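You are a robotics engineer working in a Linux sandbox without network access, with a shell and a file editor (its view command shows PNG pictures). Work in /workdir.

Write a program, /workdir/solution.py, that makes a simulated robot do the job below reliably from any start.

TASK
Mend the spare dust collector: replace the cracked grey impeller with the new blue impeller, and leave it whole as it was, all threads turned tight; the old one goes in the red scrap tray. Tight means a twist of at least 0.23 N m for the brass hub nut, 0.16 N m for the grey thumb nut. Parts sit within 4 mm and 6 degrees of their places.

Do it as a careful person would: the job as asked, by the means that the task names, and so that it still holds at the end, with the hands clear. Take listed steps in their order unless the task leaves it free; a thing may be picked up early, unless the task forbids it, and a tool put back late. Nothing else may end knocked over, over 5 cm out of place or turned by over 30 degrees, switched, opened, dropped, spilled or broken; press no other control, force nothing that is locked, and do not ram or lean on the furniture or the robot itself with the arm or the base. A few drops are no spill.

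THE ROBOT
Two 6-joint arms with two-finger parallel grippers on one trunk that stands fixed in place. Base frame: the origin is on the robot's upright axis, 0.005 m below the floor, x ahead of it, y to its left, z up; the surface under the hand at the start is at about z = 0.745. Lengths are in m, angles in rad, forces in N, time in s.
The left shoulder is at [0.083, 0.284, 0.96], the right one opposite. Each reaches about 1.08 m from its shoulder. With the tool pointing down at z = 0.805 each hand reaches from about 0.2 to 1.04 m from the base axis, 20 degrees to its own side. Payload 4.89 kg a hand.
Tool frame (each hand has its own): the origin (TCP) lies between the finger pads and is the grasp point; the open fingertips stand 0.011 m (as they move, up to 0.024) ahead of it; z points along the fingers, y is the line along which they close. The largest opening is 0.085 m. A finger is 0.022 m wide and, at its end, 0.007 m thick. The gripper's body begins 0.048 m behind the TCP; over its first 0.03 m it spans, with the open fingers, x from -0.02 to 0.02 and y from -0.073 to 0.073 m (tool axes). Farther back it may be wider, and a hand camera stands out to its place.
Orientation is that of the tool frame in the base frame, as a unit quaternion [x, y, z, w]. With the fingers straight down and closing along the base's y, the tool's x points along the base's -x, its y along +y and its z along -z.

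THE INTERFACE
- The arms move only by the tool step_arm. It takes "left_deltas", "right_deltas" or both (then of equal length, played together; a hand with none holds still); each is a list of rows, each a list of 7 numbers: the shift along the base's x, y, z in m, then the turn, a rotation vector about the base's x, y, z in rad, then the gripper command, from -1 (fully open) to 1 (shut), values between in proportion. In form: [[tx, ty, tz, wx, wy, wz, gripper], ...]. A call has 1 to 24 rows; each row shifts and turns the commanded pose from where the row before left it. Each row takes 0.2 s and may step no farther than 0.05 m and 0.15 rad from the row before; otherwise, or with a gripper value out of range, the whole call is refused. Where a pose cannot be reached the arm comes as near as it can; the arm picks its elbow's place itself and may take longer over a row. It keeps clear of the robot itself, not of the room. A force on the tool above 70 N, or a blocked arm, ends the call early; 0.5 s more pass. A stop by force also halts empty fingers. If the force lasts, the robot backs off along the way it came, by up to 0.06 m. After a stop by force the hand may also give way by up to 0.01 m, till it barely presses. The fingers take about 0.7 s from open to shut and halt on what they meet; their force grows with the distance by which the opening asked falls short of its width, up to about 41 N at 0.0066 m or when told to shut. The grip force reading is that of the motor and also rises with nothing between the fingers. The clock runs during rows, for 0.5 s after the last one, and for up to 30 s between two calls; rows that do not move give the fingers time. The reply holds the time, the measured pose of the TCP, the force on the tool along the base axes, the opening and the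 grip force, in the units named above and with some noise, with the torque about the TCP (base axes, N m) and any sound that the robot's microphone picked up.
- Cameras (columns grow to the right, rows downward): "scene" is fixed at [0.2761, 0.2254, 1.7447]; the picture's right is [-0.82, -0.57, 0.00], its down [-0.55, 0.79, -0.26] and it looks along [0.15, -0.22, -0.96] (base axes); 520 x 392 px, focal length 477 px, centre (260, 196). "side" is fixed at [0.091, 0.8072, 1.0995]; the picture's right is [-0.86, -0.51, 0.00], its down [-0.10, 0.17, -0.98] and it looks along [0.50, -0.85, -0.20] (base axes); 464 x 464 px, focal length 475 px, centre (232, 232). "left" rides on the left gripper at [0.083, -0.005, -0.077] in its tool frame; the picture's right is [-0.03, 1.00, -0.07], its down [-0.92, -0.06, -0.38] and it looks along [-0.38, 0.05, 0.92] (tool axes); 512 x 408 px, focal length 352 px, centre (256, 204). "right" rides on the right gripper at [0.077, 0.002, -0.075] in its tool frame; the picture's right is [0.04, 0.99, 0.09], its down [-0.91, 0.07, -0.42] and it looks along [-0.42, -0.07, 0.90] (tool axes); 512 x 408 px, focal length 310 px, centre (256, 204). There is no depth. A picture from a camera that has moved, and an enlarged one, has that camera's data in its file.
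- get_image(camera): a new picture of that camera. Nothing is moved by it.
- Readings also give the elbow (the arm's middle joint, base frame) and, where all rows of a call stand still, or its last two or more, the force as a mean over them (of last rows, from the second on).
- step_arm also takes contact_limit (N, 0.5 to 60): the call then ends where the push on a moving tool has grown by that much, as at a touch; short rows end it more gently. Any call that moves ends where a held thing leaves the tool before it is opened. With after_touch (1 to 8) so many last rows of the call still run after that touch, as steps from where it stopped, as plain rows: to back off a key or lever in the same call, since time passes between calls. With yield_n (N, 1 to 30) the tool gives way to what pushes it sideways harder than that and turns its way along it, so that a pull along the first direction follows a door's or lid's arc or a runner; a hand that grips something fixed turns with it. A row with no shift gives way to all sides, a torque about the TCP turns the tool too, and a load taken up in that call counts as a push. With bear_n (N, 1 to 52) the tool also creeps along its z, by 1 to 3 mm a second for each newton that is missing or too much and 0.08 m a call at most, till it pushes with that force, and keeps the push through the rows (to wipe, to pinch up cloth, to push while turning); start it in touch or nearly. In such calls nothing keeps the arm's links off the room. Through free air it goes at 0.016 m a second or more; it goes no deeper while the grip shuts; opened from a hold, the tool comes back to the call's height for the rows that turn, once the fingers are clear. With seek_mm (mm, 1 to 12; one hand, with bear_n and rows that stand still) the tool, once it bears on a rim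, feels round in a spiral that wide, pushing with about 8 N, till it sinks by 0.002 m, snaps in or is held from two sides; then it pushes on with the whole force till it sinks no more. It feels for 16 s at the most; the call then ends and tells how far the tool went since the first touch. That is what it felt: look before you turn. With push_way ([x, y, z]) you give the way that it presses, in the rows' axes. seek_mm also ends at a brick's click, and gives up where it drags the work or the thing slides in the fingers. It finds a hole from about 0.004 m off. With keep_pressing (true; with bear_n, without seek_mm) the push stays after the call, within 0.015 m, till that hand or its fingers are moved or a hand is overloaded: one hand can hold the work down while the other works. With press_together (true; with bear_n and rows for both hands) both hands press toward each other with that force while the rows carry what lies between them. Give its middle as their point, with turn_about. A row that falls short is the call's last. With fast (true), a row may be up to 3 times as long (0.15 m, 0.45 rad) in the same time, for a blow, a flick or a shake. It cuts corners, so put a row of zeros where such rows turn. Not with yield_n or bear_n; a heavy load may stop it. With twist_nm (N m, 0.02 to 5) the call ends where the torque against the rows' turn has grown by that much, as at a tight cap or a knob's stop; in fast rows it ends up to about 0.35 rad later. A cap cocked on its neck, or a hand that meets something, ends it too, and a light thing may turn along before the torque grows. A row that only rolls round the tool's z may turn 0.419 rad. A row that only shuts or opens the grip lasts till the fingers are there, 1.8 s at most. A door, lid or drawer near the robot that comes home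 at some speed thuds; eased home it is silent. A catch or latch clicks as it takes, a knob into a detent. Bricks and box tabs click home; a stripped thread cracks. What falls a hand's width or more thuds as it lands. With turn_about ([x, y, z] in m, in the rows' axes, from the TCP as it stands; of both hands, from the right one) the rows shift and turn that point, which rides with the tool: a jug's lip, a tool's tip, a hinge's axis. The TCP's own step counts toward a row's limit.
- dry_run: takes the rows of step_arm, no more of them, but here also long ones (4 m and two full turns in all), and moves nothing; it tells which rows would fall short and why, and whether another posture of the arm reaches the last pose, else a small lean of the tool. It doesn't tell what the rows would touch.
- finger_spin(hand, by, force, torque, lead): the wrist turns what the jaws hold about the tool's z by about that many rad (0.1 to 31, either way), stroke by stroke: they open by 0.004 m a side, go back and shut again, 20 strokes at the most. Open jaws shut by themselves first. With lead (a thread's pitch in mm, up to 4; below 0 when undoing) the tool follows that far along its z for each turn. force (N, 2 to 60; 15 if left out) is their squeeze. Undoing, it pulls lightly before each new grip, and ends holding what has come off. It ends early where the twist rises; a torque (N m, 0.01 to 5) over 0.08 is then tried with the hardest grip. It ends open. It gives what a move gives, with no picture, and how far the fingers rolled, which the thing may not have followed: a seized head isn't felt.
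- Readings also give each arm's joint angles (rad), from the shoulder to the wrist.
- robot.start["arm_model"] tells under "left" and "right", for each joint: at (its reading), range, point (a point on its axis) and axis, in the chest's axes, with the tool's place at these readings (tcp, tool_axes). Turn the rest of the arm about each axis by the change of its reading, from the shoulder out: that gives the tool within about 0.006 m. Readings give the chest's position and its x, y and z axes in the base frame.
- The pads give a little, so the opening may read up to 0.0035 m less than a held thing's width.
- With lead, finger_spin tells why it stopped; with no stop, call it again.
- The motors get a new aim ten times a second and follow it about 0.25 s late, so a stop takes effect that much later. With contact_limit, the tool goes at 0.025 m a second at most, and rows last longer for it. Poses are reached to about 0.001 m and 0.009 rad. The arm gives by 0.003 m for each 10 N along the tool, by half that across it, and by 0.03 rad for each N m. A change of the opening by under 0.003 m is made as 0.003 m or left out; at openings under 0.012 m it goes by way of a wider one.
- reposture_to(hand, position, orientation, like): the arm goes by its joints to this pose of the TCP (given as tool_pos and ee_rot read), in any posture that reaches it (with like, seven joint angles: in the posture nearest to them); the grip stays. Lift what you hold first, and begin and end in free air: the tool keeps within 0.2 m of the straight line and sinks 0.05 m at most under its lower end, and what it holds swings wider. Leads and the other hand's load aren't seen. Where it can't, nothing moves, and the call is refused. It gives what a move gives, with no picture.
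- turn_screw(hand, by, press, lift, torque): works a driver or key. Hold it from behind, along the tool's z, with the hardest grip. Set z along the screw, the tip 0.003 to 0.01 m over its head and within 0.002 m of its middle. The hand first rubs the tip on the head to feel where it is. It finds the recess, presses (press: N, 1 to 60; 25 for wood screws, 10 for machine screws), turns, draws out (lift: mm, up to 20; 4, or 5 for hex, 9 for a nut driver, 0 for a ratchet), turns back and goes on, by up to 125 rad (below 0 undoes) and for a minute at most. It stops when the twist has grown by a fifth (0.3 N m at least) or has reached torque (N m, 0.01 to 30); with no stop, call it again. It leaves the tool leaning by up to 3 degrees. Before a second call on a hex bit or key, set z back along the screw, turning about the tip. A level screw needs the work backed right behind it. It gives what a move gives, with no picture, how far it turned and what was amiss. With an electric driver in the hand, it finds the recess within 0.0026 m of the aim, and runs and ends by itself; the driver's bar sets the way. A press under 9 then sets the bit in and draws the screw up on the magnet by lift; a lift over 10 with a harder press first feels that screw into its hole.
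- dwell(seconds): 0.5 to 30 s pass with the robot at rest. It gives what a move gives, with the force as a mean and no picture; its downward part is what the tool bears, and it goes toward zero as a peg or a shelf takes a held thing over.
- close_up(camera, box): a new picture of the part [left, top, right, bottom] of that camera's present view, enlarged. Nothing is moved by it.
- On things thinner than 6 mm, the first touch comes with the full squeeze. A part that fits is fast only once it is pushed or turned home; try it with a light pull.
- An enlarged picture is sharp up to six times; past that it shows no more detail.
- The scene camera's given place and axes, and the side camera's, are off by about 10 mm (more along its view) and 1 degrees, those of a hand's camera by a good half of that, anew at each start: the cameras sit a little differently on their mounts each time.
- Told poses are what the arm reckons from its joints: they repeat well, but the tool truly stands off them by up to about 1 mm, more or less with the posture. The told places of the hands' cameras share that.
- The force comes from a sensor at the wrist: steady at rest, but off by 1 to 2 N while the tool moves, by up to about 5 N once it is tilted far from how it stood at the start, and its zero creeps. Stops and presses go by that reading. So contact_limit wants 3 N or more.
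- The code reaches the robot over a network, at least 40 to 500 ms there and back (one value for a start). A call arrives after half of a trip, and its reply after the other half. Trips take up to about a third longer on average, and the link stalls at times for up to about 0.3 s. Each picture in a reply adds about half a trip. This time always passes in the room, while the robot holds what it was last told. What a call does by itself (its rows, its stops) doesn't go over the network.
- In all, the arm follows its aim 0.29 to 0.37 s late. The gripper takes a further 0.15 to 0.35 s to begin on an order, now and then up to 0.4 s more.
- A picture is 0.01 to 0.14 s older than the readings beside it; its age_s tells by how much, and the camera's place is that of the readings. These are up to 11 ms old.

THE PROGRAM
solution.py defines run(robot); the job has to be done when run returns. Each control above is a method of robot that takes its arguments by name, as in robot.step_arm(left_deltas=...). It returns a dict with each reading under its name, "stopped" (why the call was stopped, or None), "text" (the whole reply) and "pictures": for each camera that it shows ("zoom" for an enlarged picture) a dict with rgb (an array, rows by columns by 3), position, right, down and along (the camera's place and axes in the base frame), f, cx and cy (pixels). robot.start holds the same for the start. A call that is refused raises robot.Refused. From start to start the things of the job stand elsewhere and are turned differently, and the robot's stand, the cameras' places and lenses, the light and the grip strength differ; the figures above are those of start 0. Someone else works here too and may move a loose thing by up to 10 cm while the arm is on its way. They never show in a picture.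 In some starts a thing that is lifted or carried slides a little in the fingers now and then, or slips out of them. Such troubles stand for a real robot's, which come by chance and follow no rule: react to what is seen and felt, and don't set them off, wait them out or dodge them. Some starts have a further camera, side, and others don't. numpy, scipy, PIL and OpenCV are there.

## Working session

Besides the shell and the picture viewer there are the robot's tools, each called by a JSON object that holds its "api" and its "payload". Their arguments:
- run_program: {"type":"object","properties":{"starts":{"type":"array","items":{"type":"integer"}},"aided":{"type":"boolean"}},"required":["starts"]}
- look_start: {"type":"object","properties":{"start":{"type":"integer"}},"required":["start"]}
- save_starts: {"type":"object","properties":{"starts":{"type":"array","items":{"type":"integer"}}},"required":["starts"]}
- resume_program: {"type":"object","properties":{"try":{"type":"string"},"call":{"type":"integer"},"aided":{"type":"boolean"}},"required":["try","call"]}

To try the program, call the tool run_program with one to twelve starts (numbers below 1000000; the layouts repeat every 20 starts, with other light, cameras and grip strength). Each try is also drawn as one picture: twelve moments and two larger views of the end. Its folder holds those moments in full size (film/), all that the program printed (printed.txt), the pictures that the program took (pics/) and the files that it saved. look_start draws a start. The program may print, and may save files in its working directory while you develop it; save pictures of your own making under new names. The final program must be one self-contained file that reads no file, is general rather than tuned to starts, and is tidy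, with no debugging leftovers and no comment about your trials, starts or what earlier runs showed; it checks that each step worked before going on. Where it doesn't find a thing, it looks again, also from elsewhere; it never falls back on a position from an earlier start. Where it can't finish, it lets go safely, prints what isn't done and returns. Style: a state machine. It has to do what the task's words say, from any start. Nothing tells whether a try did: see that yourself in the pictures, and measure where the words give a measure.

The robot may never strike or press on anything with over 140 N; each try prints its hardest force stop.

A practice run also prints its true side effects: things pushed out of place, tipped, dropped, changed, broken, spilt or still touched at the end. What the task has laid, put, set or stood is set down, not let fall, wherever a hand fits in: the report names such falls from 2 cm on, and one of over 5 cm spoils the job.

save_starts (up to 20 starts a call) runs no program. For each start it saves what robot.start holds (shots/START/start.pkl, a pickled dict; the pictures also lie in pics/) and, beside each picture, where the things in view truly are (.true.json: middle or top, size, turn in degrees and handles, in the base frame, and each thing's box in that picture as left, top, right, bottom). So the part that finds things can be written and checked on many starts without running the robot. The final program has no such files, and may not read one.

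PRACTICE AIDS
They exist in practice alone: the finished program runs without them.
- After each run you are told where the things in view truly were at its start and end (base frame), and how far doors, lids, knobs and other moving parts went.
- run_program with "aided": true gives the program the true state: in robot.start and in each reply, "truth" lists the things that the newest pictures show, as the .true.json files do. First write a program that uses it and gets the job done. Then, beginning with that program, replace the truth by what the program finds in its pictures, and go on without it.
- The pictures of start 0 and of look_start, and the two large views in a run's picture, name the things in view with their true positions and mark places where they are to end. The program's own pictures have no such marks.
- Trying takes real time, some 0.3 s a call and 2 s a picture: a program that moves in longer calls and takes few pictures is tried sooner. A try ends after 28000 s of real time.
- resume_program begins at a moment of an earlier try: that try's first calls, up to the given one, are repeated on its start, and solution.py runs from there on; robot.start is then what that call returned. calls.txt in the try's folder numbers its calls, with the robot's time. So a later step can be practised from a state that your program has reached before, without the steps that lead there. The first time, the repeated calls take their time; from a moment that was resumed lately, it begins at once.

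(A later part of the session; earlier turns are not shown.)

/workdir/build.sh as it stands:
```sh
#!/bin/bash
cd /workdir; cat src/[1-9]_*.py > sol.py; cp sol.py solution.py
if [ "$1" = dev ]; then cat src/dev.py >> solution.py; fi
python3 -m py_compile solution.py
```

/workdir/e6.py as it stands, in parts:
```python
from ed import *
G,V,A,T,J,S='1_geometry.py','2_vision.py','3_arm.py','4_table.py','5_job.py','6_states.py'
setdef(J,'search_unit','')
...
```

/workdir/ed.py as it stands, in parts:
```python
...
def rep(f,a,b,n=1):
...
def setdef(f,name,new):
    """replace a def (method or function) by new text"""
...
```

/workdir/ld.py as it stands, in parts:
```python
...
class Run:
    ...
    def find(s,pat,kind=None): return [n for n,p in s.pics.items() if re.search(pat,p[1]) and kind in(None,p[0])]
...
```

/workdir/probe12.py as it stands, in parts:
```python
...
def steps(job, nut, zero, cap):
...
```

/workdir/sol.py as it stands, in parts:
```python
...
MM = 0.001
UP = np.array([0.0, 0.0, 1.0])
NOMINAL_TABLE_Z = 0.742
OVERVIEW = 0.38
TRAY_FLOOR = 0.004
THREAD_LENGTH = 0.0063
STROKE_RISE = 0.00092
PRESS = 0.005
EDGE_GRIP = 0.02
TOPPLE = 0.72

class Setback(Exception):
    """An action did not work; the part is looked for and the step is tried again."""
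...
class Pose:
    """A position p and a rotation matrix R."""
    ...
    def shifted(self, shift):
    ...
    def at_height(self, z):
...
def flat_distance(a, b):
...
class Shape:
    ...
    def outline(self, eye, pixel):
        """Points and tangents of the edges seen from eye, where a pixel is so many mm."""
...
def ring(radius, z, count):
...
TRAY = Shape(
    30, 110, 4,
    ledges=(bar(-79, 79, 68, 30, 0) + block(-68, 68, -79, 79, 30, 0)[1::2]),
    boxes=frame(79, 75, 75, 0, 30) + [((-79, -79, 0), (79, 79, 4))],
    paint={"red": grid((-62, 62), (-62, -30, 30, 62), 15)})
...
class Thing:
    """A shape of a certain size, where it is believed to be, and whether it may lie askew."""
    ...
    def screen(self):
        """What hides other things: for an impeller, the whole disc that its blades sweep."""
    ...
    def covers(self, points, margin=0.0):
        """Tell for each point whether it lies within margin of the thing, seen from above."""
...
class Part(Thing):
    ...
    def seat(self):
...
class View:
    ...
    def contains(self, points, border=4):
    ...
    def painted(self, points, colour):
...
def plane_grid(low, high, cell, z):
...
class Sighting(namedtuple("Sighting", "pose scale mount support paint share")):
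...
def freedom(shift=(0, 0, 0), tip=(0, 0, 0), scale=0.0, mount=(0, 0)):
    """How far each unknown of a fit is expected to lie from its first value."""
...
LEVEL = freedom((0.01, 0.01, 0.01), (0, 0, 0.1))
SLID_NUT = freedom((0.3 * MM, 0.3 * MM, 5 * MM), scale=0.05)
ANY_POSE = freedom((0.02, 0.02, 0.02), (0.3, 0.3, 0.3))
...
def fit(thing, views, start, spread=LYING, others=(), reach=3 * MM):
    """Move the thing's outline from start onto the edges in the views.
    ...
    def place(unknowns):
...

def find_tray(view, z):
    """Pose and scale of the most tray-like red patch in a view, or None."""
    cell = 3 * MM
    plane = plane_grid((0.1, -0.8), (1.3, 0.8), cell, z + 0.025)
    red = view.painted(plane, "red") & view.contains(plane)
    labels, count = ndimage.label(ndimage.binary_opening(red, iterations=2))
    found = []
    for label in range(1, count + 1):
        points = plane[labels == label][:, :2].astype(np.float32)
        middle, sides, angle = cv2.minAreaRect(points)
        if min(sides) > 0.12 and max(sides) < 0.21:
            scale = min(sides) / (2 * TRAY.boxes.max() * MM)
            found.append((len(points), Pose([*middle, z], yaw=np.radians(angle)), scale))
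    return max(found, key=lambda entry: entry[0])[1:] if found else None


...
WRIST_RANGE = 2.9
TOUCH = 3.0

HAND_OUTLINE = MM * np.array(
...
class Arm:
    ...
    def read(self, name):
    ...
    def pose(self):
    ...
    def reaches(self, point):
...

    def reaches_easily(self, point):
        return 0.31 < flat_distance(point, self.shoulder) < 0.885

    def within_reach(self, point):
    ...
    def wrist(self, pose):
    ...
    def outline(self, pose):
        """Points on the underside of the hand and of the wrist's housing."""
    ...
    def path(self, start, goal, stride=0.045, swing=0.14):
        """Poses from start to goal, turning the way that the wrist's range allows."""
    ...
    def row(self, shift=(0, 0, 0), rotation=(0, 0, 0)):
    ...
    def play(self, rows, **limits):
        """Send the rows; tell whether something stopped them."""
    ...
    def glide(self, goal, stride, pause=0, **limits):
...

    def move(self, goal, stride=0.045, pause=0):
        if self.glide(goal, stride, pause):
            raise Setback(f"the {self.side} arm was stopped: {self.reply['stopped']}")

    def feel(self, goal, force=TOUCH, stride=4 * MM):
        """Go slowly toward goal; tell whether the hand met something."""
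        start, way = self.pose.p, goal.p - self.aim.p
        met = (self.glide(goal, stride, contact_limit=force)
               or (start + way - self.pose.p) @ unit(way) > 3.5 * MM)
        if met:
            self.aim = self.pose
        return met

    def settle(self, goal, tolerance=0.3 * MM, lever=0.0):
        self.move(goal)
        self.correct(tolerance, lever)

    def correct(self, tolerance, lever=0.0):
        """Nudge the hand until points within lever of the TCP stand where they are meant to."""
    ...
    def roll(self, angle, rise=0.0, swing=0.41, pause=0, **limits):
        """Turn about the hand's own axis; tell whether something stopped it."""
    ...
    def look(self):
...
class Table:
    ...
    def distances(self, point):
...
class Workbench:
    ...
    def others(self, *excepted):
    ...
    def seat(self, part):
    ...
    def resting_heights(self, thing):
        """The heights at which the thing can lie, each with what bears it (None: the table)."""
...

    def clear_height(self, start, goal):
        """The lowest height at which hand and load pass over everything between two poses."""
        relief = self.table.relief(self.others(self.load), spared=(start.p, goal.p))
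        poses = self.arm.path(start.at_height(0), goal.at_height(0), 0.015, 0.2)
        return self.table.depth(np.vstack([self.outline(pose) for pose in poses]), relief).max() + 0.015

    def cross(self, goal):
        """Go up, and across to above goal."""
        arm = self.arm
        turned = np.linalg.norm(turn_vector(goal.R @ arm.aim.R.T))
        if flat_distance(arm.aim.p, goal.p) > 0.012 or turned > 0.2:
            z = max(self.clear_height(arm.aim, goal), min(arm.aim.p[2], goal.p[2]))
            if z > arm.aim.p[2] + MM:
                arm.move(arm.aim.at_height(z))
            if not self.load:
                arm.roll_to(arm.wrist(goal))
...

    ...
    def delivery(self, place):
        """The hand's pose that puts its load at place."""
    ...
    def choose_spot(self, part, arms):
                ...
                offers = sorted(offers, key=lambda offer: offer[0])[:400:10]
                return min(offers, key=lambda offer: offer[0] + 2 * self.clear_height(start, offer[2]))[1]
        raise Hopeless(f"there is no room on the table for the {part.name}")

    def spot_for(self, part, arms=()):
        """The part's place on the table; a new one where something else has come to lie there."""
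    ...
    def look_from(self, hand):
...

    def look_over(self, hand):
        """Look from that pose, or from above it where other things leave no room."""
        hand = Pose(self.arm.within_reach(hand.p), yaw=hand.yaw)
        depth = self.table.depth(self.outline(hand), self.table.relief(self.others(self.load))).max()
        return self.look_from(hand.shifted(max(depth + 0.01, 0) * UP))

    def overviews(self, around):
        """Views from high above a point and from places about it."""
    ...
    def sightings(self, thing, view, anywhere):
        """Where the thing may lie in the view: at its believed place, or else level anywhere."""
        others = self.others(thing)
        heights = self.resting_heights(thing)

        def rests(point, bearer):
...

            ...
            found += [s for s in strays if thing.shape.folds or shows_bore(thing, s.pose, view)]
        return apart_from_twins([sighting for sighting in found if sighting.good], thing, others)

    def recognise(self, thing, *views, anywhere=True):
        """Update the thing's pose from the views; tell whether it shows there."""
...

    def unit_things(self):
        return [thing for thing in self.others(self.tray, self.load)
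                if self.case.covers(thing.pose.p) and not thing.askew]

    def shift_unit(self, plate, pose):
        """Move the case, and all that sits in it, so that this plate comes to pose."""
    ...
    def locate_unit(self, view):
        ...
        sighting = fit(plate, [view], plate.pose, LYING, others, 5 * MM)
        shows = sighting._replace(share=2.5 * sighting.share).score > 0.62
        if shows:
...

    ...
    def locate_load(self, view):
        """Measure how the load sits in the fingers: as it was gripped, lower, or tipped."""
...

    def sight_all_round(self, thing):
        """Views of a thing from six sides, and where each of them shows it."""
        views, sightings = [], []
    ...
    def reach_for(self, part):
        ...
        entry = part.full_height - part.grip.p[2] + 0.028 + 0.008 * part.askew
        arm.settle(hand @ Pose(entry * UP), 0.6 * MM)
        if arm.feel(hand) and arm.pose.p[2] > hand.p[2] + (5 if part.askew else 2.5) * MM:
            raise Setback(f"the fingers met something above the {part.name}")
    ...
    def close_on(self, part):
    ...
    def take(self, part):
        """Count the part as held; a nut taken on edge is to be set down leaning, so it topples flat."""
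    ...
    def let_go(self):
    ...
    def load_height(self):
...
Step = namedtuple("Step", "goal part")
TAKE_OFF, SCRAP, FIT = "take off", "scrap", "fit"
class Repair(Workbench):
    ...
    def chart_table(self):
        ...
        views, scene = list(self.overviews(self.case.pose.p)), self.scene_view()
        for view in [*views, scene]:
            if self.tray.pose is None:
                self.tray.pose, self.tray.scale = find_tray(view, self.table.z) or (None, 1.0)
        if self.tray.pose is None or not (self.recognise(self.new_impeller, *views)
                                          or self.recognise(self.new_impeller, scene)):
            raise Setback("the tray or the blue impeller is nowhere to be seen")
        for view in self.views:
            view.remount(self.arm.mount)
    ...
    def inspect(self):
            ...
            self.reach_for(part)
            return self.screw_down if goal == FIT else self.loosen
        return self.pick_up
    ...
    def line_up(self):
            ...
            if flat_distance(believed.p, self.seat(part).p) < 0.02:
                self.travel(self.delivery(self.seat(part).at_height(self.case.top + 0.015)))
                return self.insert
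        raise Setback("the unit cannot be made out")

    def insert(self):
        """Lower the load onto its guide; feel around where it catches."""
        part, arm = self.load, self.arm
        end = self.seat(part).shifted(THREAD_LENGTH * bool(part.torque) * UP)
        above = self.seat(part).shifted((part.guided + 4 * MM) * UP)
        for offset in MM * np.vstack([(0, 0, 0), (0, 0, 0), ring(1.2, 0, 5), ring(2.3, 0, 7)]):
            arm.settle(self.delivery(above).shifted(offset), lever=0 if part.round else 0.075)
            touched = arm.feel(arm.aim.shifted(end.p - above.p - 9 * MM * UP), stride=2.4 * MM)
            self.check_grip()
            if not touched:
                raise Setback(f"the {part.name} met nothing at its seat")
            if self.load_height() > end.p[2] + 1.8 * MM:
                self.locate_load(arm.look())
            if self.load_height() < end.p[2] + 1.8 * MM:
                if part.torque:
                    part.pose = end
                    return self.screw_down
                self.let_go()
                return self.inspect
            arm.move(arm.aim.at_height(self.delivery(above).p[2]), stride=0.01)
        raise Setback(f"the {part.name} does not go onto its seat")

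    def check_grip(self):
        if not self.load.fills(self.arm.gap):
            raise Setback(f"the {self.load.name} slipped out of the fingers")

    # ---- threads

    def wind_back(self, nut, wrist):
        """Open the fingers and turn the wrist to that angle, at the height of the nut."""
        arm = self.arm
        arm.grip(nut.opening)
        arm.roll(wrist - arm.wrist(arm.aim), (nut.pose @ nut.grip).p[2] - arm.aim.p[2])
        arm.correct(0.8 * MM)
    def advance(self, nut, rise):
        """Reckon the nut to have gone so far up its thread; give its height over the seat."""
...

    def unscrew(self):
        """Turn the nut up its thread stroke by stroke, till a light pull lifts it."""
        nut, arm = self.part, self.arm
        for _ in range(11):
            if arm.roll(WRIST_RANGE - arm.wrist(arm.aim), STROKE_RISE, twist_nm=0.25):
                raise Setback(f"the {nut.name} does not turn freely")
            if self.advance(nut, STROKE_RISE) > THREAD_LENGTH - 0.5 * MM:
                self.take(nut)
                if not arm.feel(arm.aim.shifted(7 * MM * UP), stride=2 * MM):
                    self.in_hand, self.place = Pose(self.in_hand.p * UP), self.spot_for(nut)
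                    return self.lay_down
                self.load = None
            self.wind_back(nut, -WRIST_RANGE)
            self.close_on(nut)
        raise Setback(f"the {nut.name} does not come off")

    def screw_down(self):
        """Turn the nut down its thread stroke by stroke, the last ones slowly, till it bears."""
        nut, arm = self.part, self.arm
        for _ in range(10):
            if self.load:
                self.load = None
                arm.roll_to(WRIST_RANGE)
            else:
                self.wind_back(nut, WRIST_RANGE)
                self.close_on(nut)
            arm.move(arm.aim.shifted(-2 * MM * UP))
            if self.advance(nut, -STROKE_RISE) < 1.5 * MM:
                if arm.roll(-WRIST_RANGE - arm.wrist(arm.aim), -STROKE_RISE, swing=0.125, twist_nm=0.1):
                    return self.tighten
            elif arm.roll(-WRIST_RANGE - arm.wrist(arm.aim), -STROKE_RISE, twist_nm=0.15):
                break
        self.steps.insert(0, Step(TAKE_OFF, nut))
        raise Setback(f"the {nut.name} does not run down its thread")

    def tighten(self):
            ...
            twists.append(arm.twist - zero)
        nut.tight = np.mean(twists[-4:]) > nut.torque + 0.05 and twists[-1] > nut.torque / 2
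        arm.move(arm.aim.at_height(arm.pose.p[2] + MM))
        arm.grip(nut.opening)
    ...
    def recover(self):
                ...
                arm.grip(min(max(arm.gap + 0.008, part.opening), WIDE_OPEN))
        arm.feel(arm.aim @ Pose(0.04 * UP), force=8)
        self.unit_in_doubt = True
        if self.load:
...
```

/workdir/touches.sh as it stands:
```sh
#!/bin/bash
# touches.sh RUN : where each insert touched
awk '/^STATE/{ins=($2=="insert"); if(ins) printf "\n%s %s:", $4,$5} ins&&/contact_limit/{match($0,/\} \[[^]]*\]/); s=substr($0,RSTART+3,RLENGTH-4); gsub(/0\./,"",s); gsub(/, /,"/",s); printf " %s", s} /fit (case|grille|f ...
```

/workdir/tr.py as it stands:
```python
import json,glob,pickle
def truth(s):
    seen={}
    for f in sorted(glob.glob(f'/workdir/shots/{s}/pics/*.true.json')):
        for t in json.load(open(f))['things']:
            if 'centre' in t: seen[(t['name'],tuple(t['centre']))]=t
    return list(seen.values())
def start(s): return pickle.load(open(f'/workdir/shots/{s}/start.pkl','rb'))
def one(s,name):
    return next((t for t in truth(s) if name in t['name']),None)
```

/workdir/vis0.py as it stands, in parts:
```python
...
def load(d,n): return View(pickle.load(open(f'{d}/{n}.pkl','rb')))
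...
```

View /workdir/v/m.png

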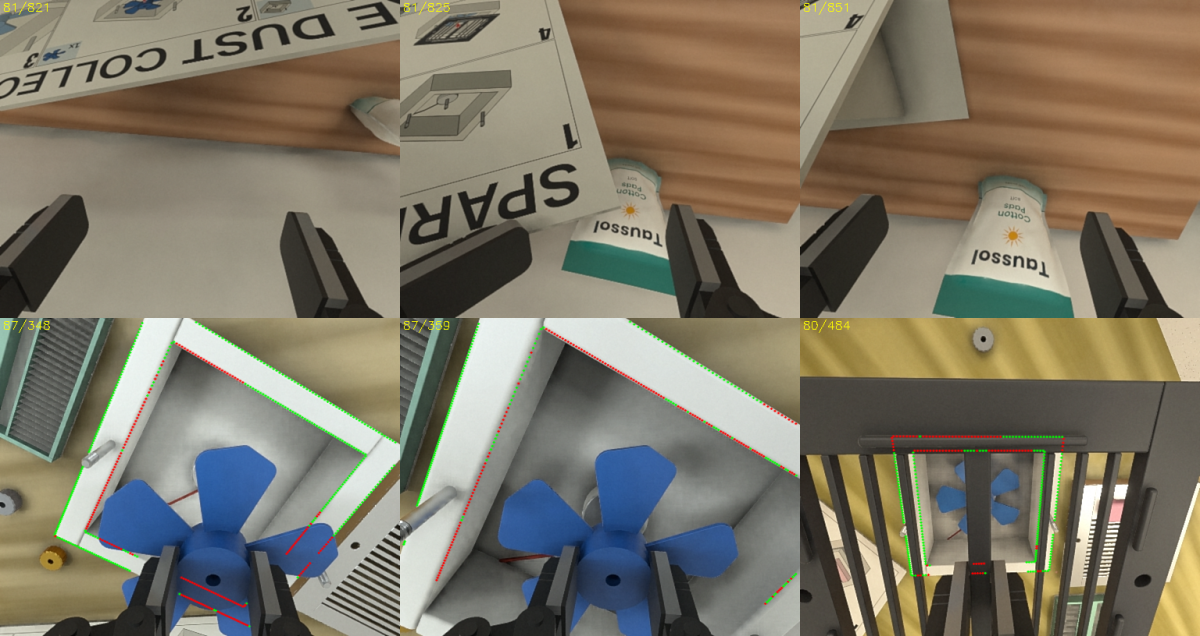

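```bash
cd /workdir && grep -ohE "\| (sound|heard)[^|]*" runs/013_*/log.txt | sort | uniq -c | sort -rn | head -5; grep -ohiE "crack[s ][^|]{0,40}|thud[^|]{0,30}" runs/01[23]_*/log.txt | sort | uniq -c | sort -rn | head -5
cat > e7.py <<'E'
from ed import *
G,V,A,T,J,S=['src/%s.py'%n for n in ('1_geometry','2_vision','3_arm','4_table','5_job','6_states')]
rep(G,"STROKE_RISE = 0.00092\n","RISE_PER_RADIAN = 0.001 / (2 * np.pi)\n")
rep(G,"OVERVIEW = 0.38\n","OVERVIEW = 0.38\nLOOSE_THINGS_HEIGHT = 0.12\n")
rep(V,"SLID_NUT =","ANY_SIZE = freedom((0.01, 0.01, 0), (0, 0, 0.1), scale=0.05)\nSLID_NUT =")
setdef(V,'find_tray','''def find_tray(view, z):
    """The rough pose of the most tray-like red patch in a view, or None."""
    plane = plane_grid((0.1, -0.8), (1.3, 0.8), 3 * MM, z + 0.025)
    red = view.painted(plane, "red") & view.contains(plane)
    labels, count = ndimage.label(ndimage.binary_opening(red, iterations=2))
    found = []
    for label in range(1, count + 1):
        points = plane[labels == label][:, :2].astype(np.float32)
        middle, sides, angle = cv2.minAreaRect(points)
        if min(sides) > 0.12 and max(sides) < 0.21:
            found.append((len(points), Pose([*middle, z], yaw=np.radians(angle))))
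    return max(found, key=lambda entry: entry[0])[1] if found else None
''')
setdef(A,'reaches','''    def reaches(self, point, margin=0.0):
        """Tell whether the hand gets there, pointing down, without meeting trunk or other arm."""
        x, y = point[:2] - self.shoulder
        return (0.22 + 3.5 * margin < np.hypot(x, y) < 0.91 - margin
                and np.arctan2(-self.sign * y, x) < 1.2 - 4 * margin)
''')
setdef(A,'reaches_easily','''    def reaches_easily(self, point):
        return self.reaches(point, margin=0.025)
''')
setdef(A,'move','''    def move(self, goal, stride=0.045, pause=0):
        if self.glide(goal, stride, pause):
            raise Setback(f"the {self.side} arm was stopped: {self.reply['stopped']}")
        if np.linalg.norm(self.read("ft_force")) > OVERLOAD:
            raise Setback(f"the {self.side} hand bears on something")
''')
rep(A,"TOUCH = 3.0\n","TOUCH, OVERLOAD = 3.0, 32.0\n")
rep(A,'''    def settle(self, goal, tolerance=0.3 * MM, lever=0.0):
''','''    def wiggle(self):
        """Press down lightly and circle; then follow the hand to where it has slid."""
        start = self.pose.p
        circle = np.vstack([0 * UP, ring(0.8, -1.5, 5), ring(1.3, -2.2, 7), -2.2 * UP]) * MM
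        self.play([self.row(shift) for shift in np.diff(circle, axis=0)])
        self.move(self.aim.shifted(self.pose.p - start - circle[-1]))

    def settle(self, goal, tolerance=0.3 * MM, lever=0.0):
''')
setdef(J,'clear_height','''    def clear_height(self, start, goal, low):
        """The height at which hand and load pass over everything between two poses.

        A low pass, as for carrying, trusts that there is room around both ends.
        """
        relief = self.table.relief(self.others(self.load), spared=(start.p, goal.p) if low else ())
        poses = self.arm.path(start.at_height(0), goal.at_height(0), 0.015, 0.2)
        return self.table.depth(np.vstack([self.outline(pose) for pose in poses]), relief).max() + 0.015
''')
rep(J,"z = max(self.clear_height(arm.aim, goal), min","z = max(self.clear_height(arm.aim, goal, low=bool(self.load)), min")
rep(J,"2 * self.clear_height(start, offer[2]))[1]","2 * self.clear_height(start, offer[2], True))[1]")
setdef(J,'travel','''    def lower(self, goal):
        """Go down to goal; by feel from the height at which something may be in the way."""
        arm = self.arm
        relief = np.maximum(self.table.relief(self.others(self.load)), self.table.z + LOOSE_THINGS_HEIGHT)
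        drop = arm.aim.p[2] - goal.p[2]
        risky = min(self.table.depth(self.outline(goal), relief).max() + 0.005, drop)
        if risky < 2 * MM:
            arm.move(goal, pause=1)
            return
        if drop > risky + 0.01:
            arm.move(goal.shifted((arm.aim.p - goal.p) * risky / drop))
        if arm.feel(goal, force=5, stride=5 * MM, pause=1):
            raise Setback("the hand met something on its way down")

    def travel(self, goal):
        self.cross(goal)
        self.lower(goal)
''')
rep(A,"def feel(self, goal, force=TOUCH, stride=4 * MM):","def feel(self, goal, force=TOUCH, stride=4 * MM, pause=0):")
rep(A,"self.glide(goal, stride, contact_limit=force)","self.glide(goal, stride, pause, contact_limit=force)")
setdef(J,'look_over','''    def look_over(self, hand):
        """Look from that pose, or from above it where other things leave no room."""
        hand = Pose(self.arm.within_reach(hand.p), yaw=hand.yaw)
        relief = self.table.relief(self.others(self.load), overhang=0 if self.load else 0.08)
        depth = self.table.depth(self.outline(hand), relief).max()
        return self.look_from(hand.shifted(max(depth + 0.015, 0) * UP))
''')
setdef(T,'relief','''    def relief(self, things, spared=(), overhang=0.0):
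        """The height to stay above at each cell; clutter next to spared points is left out."""
        heights = self.z + ndimage.maximum_filter(self.clutter, 1 + 2 * round(overhang / self.CELL))
        for point in spared:
            heights[self.distances(point) < 0.16] = self.z
        for thing in things:
            heights = np.maximum(heights, thing.top * thing.covers(self.cells, self.CELL / 2))
        return ndimage.maximum_filter(heights, 3)
''')
rep(J,'''        others = self.others(thing)
        heights = self.resting_heights(thing)
''','''        others = [other.screen() for other in self.others(thing)]
        heights = self.resting_heights(thing)
''')
rep(J,"if sighting.good], thing, others)","if sighting.good], thing, self.others(thing))")
setdef(J,'unit_things','''    def unit_things(self):
        return [self.case] + [part for part in self.others(self.case, self.tray, self.load)
                              if self.case.covers(part.pose.p) and not part.askew
                              and part.pose.p[2] > self.table.z + 0.01]
''')
rep(J,"shows = sighting._replace(share=2.5 * sighting.share).score > 0.62","shows = sighting.support * min(1.0, sighting.share / 0.1) > (0.62 if sighting.paint > 0.5 else 0.8)")
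rep(J,'''    def sight_all_round(self, thing):
''','''    def measure_tray(self, views):
        """Find the tray in one of the views, then take its pose and size from above it."""
        for rough in filter(None, (find_tray(view, self.table.z) for view in views)):
            view = self.look_from(Pose(rough.p + (-0.05, 0, OVERVIEW)))
            start = find_tray(view, self.table.z) or rough
            sighting = max((fit(Thing(self.tray.name, TRAY, scale=scale), [view], start, ANY_SIZE, reach=6 * MM)
                            for scale in (1.07, 1.01, 0.95)), key=lambda s: s.score)
            if sighting.good:
                self.tray.pose, self.tray.scale = sighting.pose, sighting.scale
                return
        raise Setback("the tray is nowhere to be seen")

    def sight_all_round(self, thing):
''')
rep(J,'''        arm.settle(hand @ Pose(entry * UP), 0.6 * MM)
''','''        self.lower(hand @ Pose(entry * UP))
        arm.correct(0.6 * MM)
''')
rep(S,'''        for view in [*views, scene]:
            if self.tray.pose is None:
                self.tray.pose, self.tray.scale = find_tray(view, self.table.z) or (None, 1.0)
        if self.tray.pose is None or not (self.recognise(self.new_impeller, *views)
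                                          or self.recognise(self.new_impeller, scene)):
            raise Setback("the tray or the blue impeller is nowhere to be seen")
''','''        self.measure_tray([*views, scene])
        if not (self.recognise(self.new_impeller, *views) or self.recognise(self.new_impeller, scene)):
            raise Setback("the blue impeller is nowhere to be seen")
''')
rep(S,'''                self.travel(self.delivery(self.seat(part).at_height(self.case.top + 0.015)))
''','')
setdef(S,'insert','''    def insert(self):
        """Lower the load onto its guide; where it catches, try again beside that place."""
        part, arm = self.load, self.arm
        end = self.seat(part).shifted(THREAD_LENGTH * bool(part.torque) * UP)
        above = self.seat(part).shifted((part.guided + 4 * MM) * UP)
        self.travel(self.delivery(above))
        for offset in MM * np.vstack([(0, 0, 0), (0, 0, 0), ring(1.5, 0, 4), ring(2.8, 0, 6)]):
            arm.settle(self.delivery(above).shifted(offset), 0.4 * MM, lever=0 if part.round else 0.075)
            if self.ease_down(end.p[2]):
                if part.torque:
                    part.pose = end
                    return self.screw_down
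                self.let_go()
                return self.inspect
            arm.move(arm.aim.at_height(self.delivery(above).p[2]), stride=0.01)
        raise Setback(f"the {part.name} does not go onto its seat")

    def ease_down(self, z):
        """Lower the load, wiggling it where it catches; tell whether it has come down to z."""
        arm, last = self.arm, np.inf
        while True:
            touched = arm.feel(arm.aim.shifted((z - self.load_height() - 9 * MM) * UP), stride=2.4 * MM)
            self.check_grip()
            if not touched:
                raise Setback(f"the {self.load.name} met nothing at its seat")
            if self.load_height() < z + SEATED:
                return True
            if self.load_height() > last - 0.4 * MM:
                self.locate_load(arm.look())
                return self.load_height() < z + SEATED
            last = self.load_height()
            arm.wiggle()
''')
rep(G,"PRESS = 0.005\n","PRESS = 0.005\nSEATED = 0.0018\n")
setdef(S,'unscrew','''    def unscrew(self):
        """Turn the nut up its thread stroke by stroke, till a light pull lifts it."""
        nut, arm = self.part, self.arm
        for _ in range(11):
            angle = WRIST_RANGE - arm.wrist(arm.aim)
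            if arm.roll(angle, angle * RISE_PER_RADIAN, twist_nm=0.25):
                raise Setback(f"the {nut.name} does not turn freely")
            if self.advance(nut, angle * RISE_PER_RADIAN) > THREAD_LENGTH - 0.6 * MM:
                self.take(nut)
                if not arm.feel(arm.aim.shifted(7 * MM * UP), stride=2 * MM):
                    self.in_hand, self.place = Pose(self.in_hand.p * UP), self.spot_for(nut)
                    return self.lay_down
                self.load = None
            self.wind_back(nut, -WRIST_RANGE)
            self.close_on(nut)
        raise Setback(f"the {nut.name} does not come off")
''')
setdef(S,'screw_down','''    def screw_down(self):
        """Turn the nut down its thread stroke by stroke, the last ones slowly, till it bears."""
        nut, arm = self.part, self.arm
        for _ in range(11):
            if not self.load:
                self.wind_back(nut, WRIST_RANGE)
                self.close_on(nut)
            self.load = None
            arm.move(arm.aim.shifted(-2 * MM * UP))
            angle = -WRIST_RANGE - arm.wrist(arm.aim)
            rise = angle * RISE_PER_RADIAN
            if self.advance(nut, rise) < 1.2 * MM:
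                if arm.roll(angle, rise, swing=0.125, twist_nm=0.1):
                    return self.tighten
            elif arm.roll(angle, rise, twist_nm=0.15):
                break
        self.steps.insert(0, Step(TAKE_OFF, nut))
        raise Setback(f"the {nut.name} does not run down its thread")
''')
rep(S,'''        nut.tight = np.mean(twists[-4:]) > nut.torque + 0.05 and twists[-1] > nut.torque / 2
''','''        held = np.convolve(twists, np.ones(4) / 4, "valid").max()
        nut.tight = held > nut.torque + 0.07 and twists[-1] > nut.torque / 2
''')
rep(S,'''        arm.feel(arm.aim @ Pose(0.04 * UP), force=8)
''','''        arm.glide(arm.aim @ Pose(0.04 * UP), stride=5 * MM)
        arm.aim = arm.pose
''')
E
cat ed.py; python3 e7.py && ./build.sh dev && python3 -c "import solution"
cat > t25.py <<'E'
from ld import *
import glob
for d in sorted(glob.glob('runs/013_*')+glob.glob('runs/011_*')):
    R=Run(d[5:]); ns=R.find('^chart_table','left')
    if not ns or not R.cks: continue
    job=R.job(99999); z=job.table.z; out=[]
    for n in ns:
        v=R.view(n); start=find_tray(v,z)
        if start is None: continue
        s=max((fit(Thing('t', TRAY, scale=scale), [v], start, ANY_SIZE, reach=6 * MM) for scale in (1.07, 1.01, 0.95)), key=lambda s: s.score)
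        t=[t for t in v.truth if 'tray' in t['name'] and len(t['size'])==3]
        if t: out.append('[%.2f d%.0f ds%.0f]'%(s.score,1e3*flat_distance(s.pose.p,t[0]['centre']),158*s.scale-1e3*t[0]['size'][0]))
    print(d,*out)
E
python3 t25.py
```

```text
     12 thud
      6 thud 
import re
def rep(f,a,b,n=1):
    p='/workdir/src/'+f; s=open(p).read()
    assert s.count(a)>=1 and (n==0 or s.count(a)==n),(f,s.count(a),a[:60]); open(p,'w').write(s.replace(a,b))
def setdef(f,name,new):
    """replace a def (method or function) by new text"""
    p='/workdir/src/'+f; s=open(p).read()
    m=re.search(r'^( *)def %s\(.*?(?=\n+(?:\1 {0,0}\S|\S)|\Z)'%name,s,re.S|re.M); assert m,name
    open(p,'w').write(s[:m.start()]+new.strip('\n')+s[m.end():] if new else s[:m.start()].rstrip('\n')+s[m.end():])Traceback (most recent call last):
  File "/workdir/e7.py", line 3, in <module>
    rep(G,"STROKE_RISE = 0.00092\n","RISE_PER_RADIAN = 0.001 / (2 * np.pi)\n")
    ~~~^^^^^^^^^^^^^^^^^^^^^^^^^^^^^^^^^^^^^^^^^^^^^^^^^^^^^^^^^^^^^^^^^^^^^^^
  File "/workdir/ed.py", line 3, in rep
    p='/workdir/src/'+f; s=open(p).read()
                           ~~~~^^^
FileNotFoundError: [Errno 2] No such file or directory: '/workdir/src/src/1_geometry.py'
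Traceback (most recent call last):
  File "/workdir/t25.py", line 10, in <module>
    s=max((fit(Thing('t', TRAY, scale=scale), [v], start, ANY_SIZE, reach=6 * MM) for scale in (1.07, 1.01, 0.95)), key=lambda s: s.score)
  File "/workdir/t25.py", line 10, in <genexpr>
    s=max((fit(Thing('t', TRAY, scale=scale), [v], start, ANY_SIZE, reach=6 * MM) for scale in (1.07, 1.01, 0.95)), key=lambda s: s.score)
                                                          ^^^^^^^^
NameError: name 'ANY_SIZE' is not defined. Did you mean: 'ANY_POSE'?
```

```bash
cd /workdir && python3 - <<'E'
s=open('e7.py').read()
s=s.replace("'src/%s.py'%n","'%s.py'%n")
s=s.replace("""'''        arm.glide(arm.aim @ Pose(0.04 * UP), stride=5 * MM)
        arm.aim = arm.pose
''')""","""'''        if not arm.back_off() and self.load:
            self.let_go()
            arm.back_off()
''')
rep(A,'''    def wiggle(self):
''','''    def back_off(self):
        \"\"\"Draw the hand back along its axis; tell whether it came free.\"\"\"
        for _ in range(8):
            pressing = self.read("ft_force")[2] > 5
            if not self.feel(self.aim @ Pose(0.04 * UP), force=6):
                self.aim = self.pose
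                return True
            if not pressing:
                break
        return False

    def wiggle(self):
''')""")
open('e7.py','w').write(s)
E
python3 e7.py && ./build.sh dev && python3 -c "import solution" && python3 t25.py
```

```text
runs/011_start60 [1.00 d2 ds-4] [1.00 d1 ds-4]
runs/011_start62 [1.00 d1 ds-6]
runs/011_start63 [1.00 d2 ds-4] [0.98 d1 ds-4]
runs/011_start65 [0.89 d2 ds0] [1.00 d2 ds-4]
runs/011_start66 [1.00 d1 ds-6]
runs/011_start68 [1.00 d2 ds-7] [1.00 d2 ds-7]
runs/011_start69 [1.00 d2 ds-3]
runs/011_start70 [1.00 d0 ds-6] [1.00 d1 ds-6]
runs/011_start72 [1.00 d1 ds-6]
runs/011_start75 [1.00 d1 ds-5] [1.00 d2 ds-5]
runs/011_start78 [1.00 d1 ds-8]
runs/013_start65 [0.89 d2 ds0] [1.00 d2 ds-4]
runs/013_start68 [1.00 d1 ds-6] [1.00 d1 ds-7]
runs/013_start71 [1.00 d3 ds-3]
runs/013_start75 [1.00 d2 ds-5] [1.00 d1 ds-4]
runs/013_start80 [1.00 d4 ds-3] [1.00 d1 ds-4]
runs/013_start81 [1.00 d2 ds-4]
runs/013_start82 [1.00 d0 ds-6]
runs/013_start83 [1.00 d2 ds-5] [1.00 d1 ds-5]
runs/013_start84 [0.99 d1 ds-6] [1.00 d1 ds-6]
runs/013_start86 [1.00 d2 ds-3]
runs/013_start87 [1.00 d3 ds-2]
runs/013_start89 [0.99 d2 ds-2]
```

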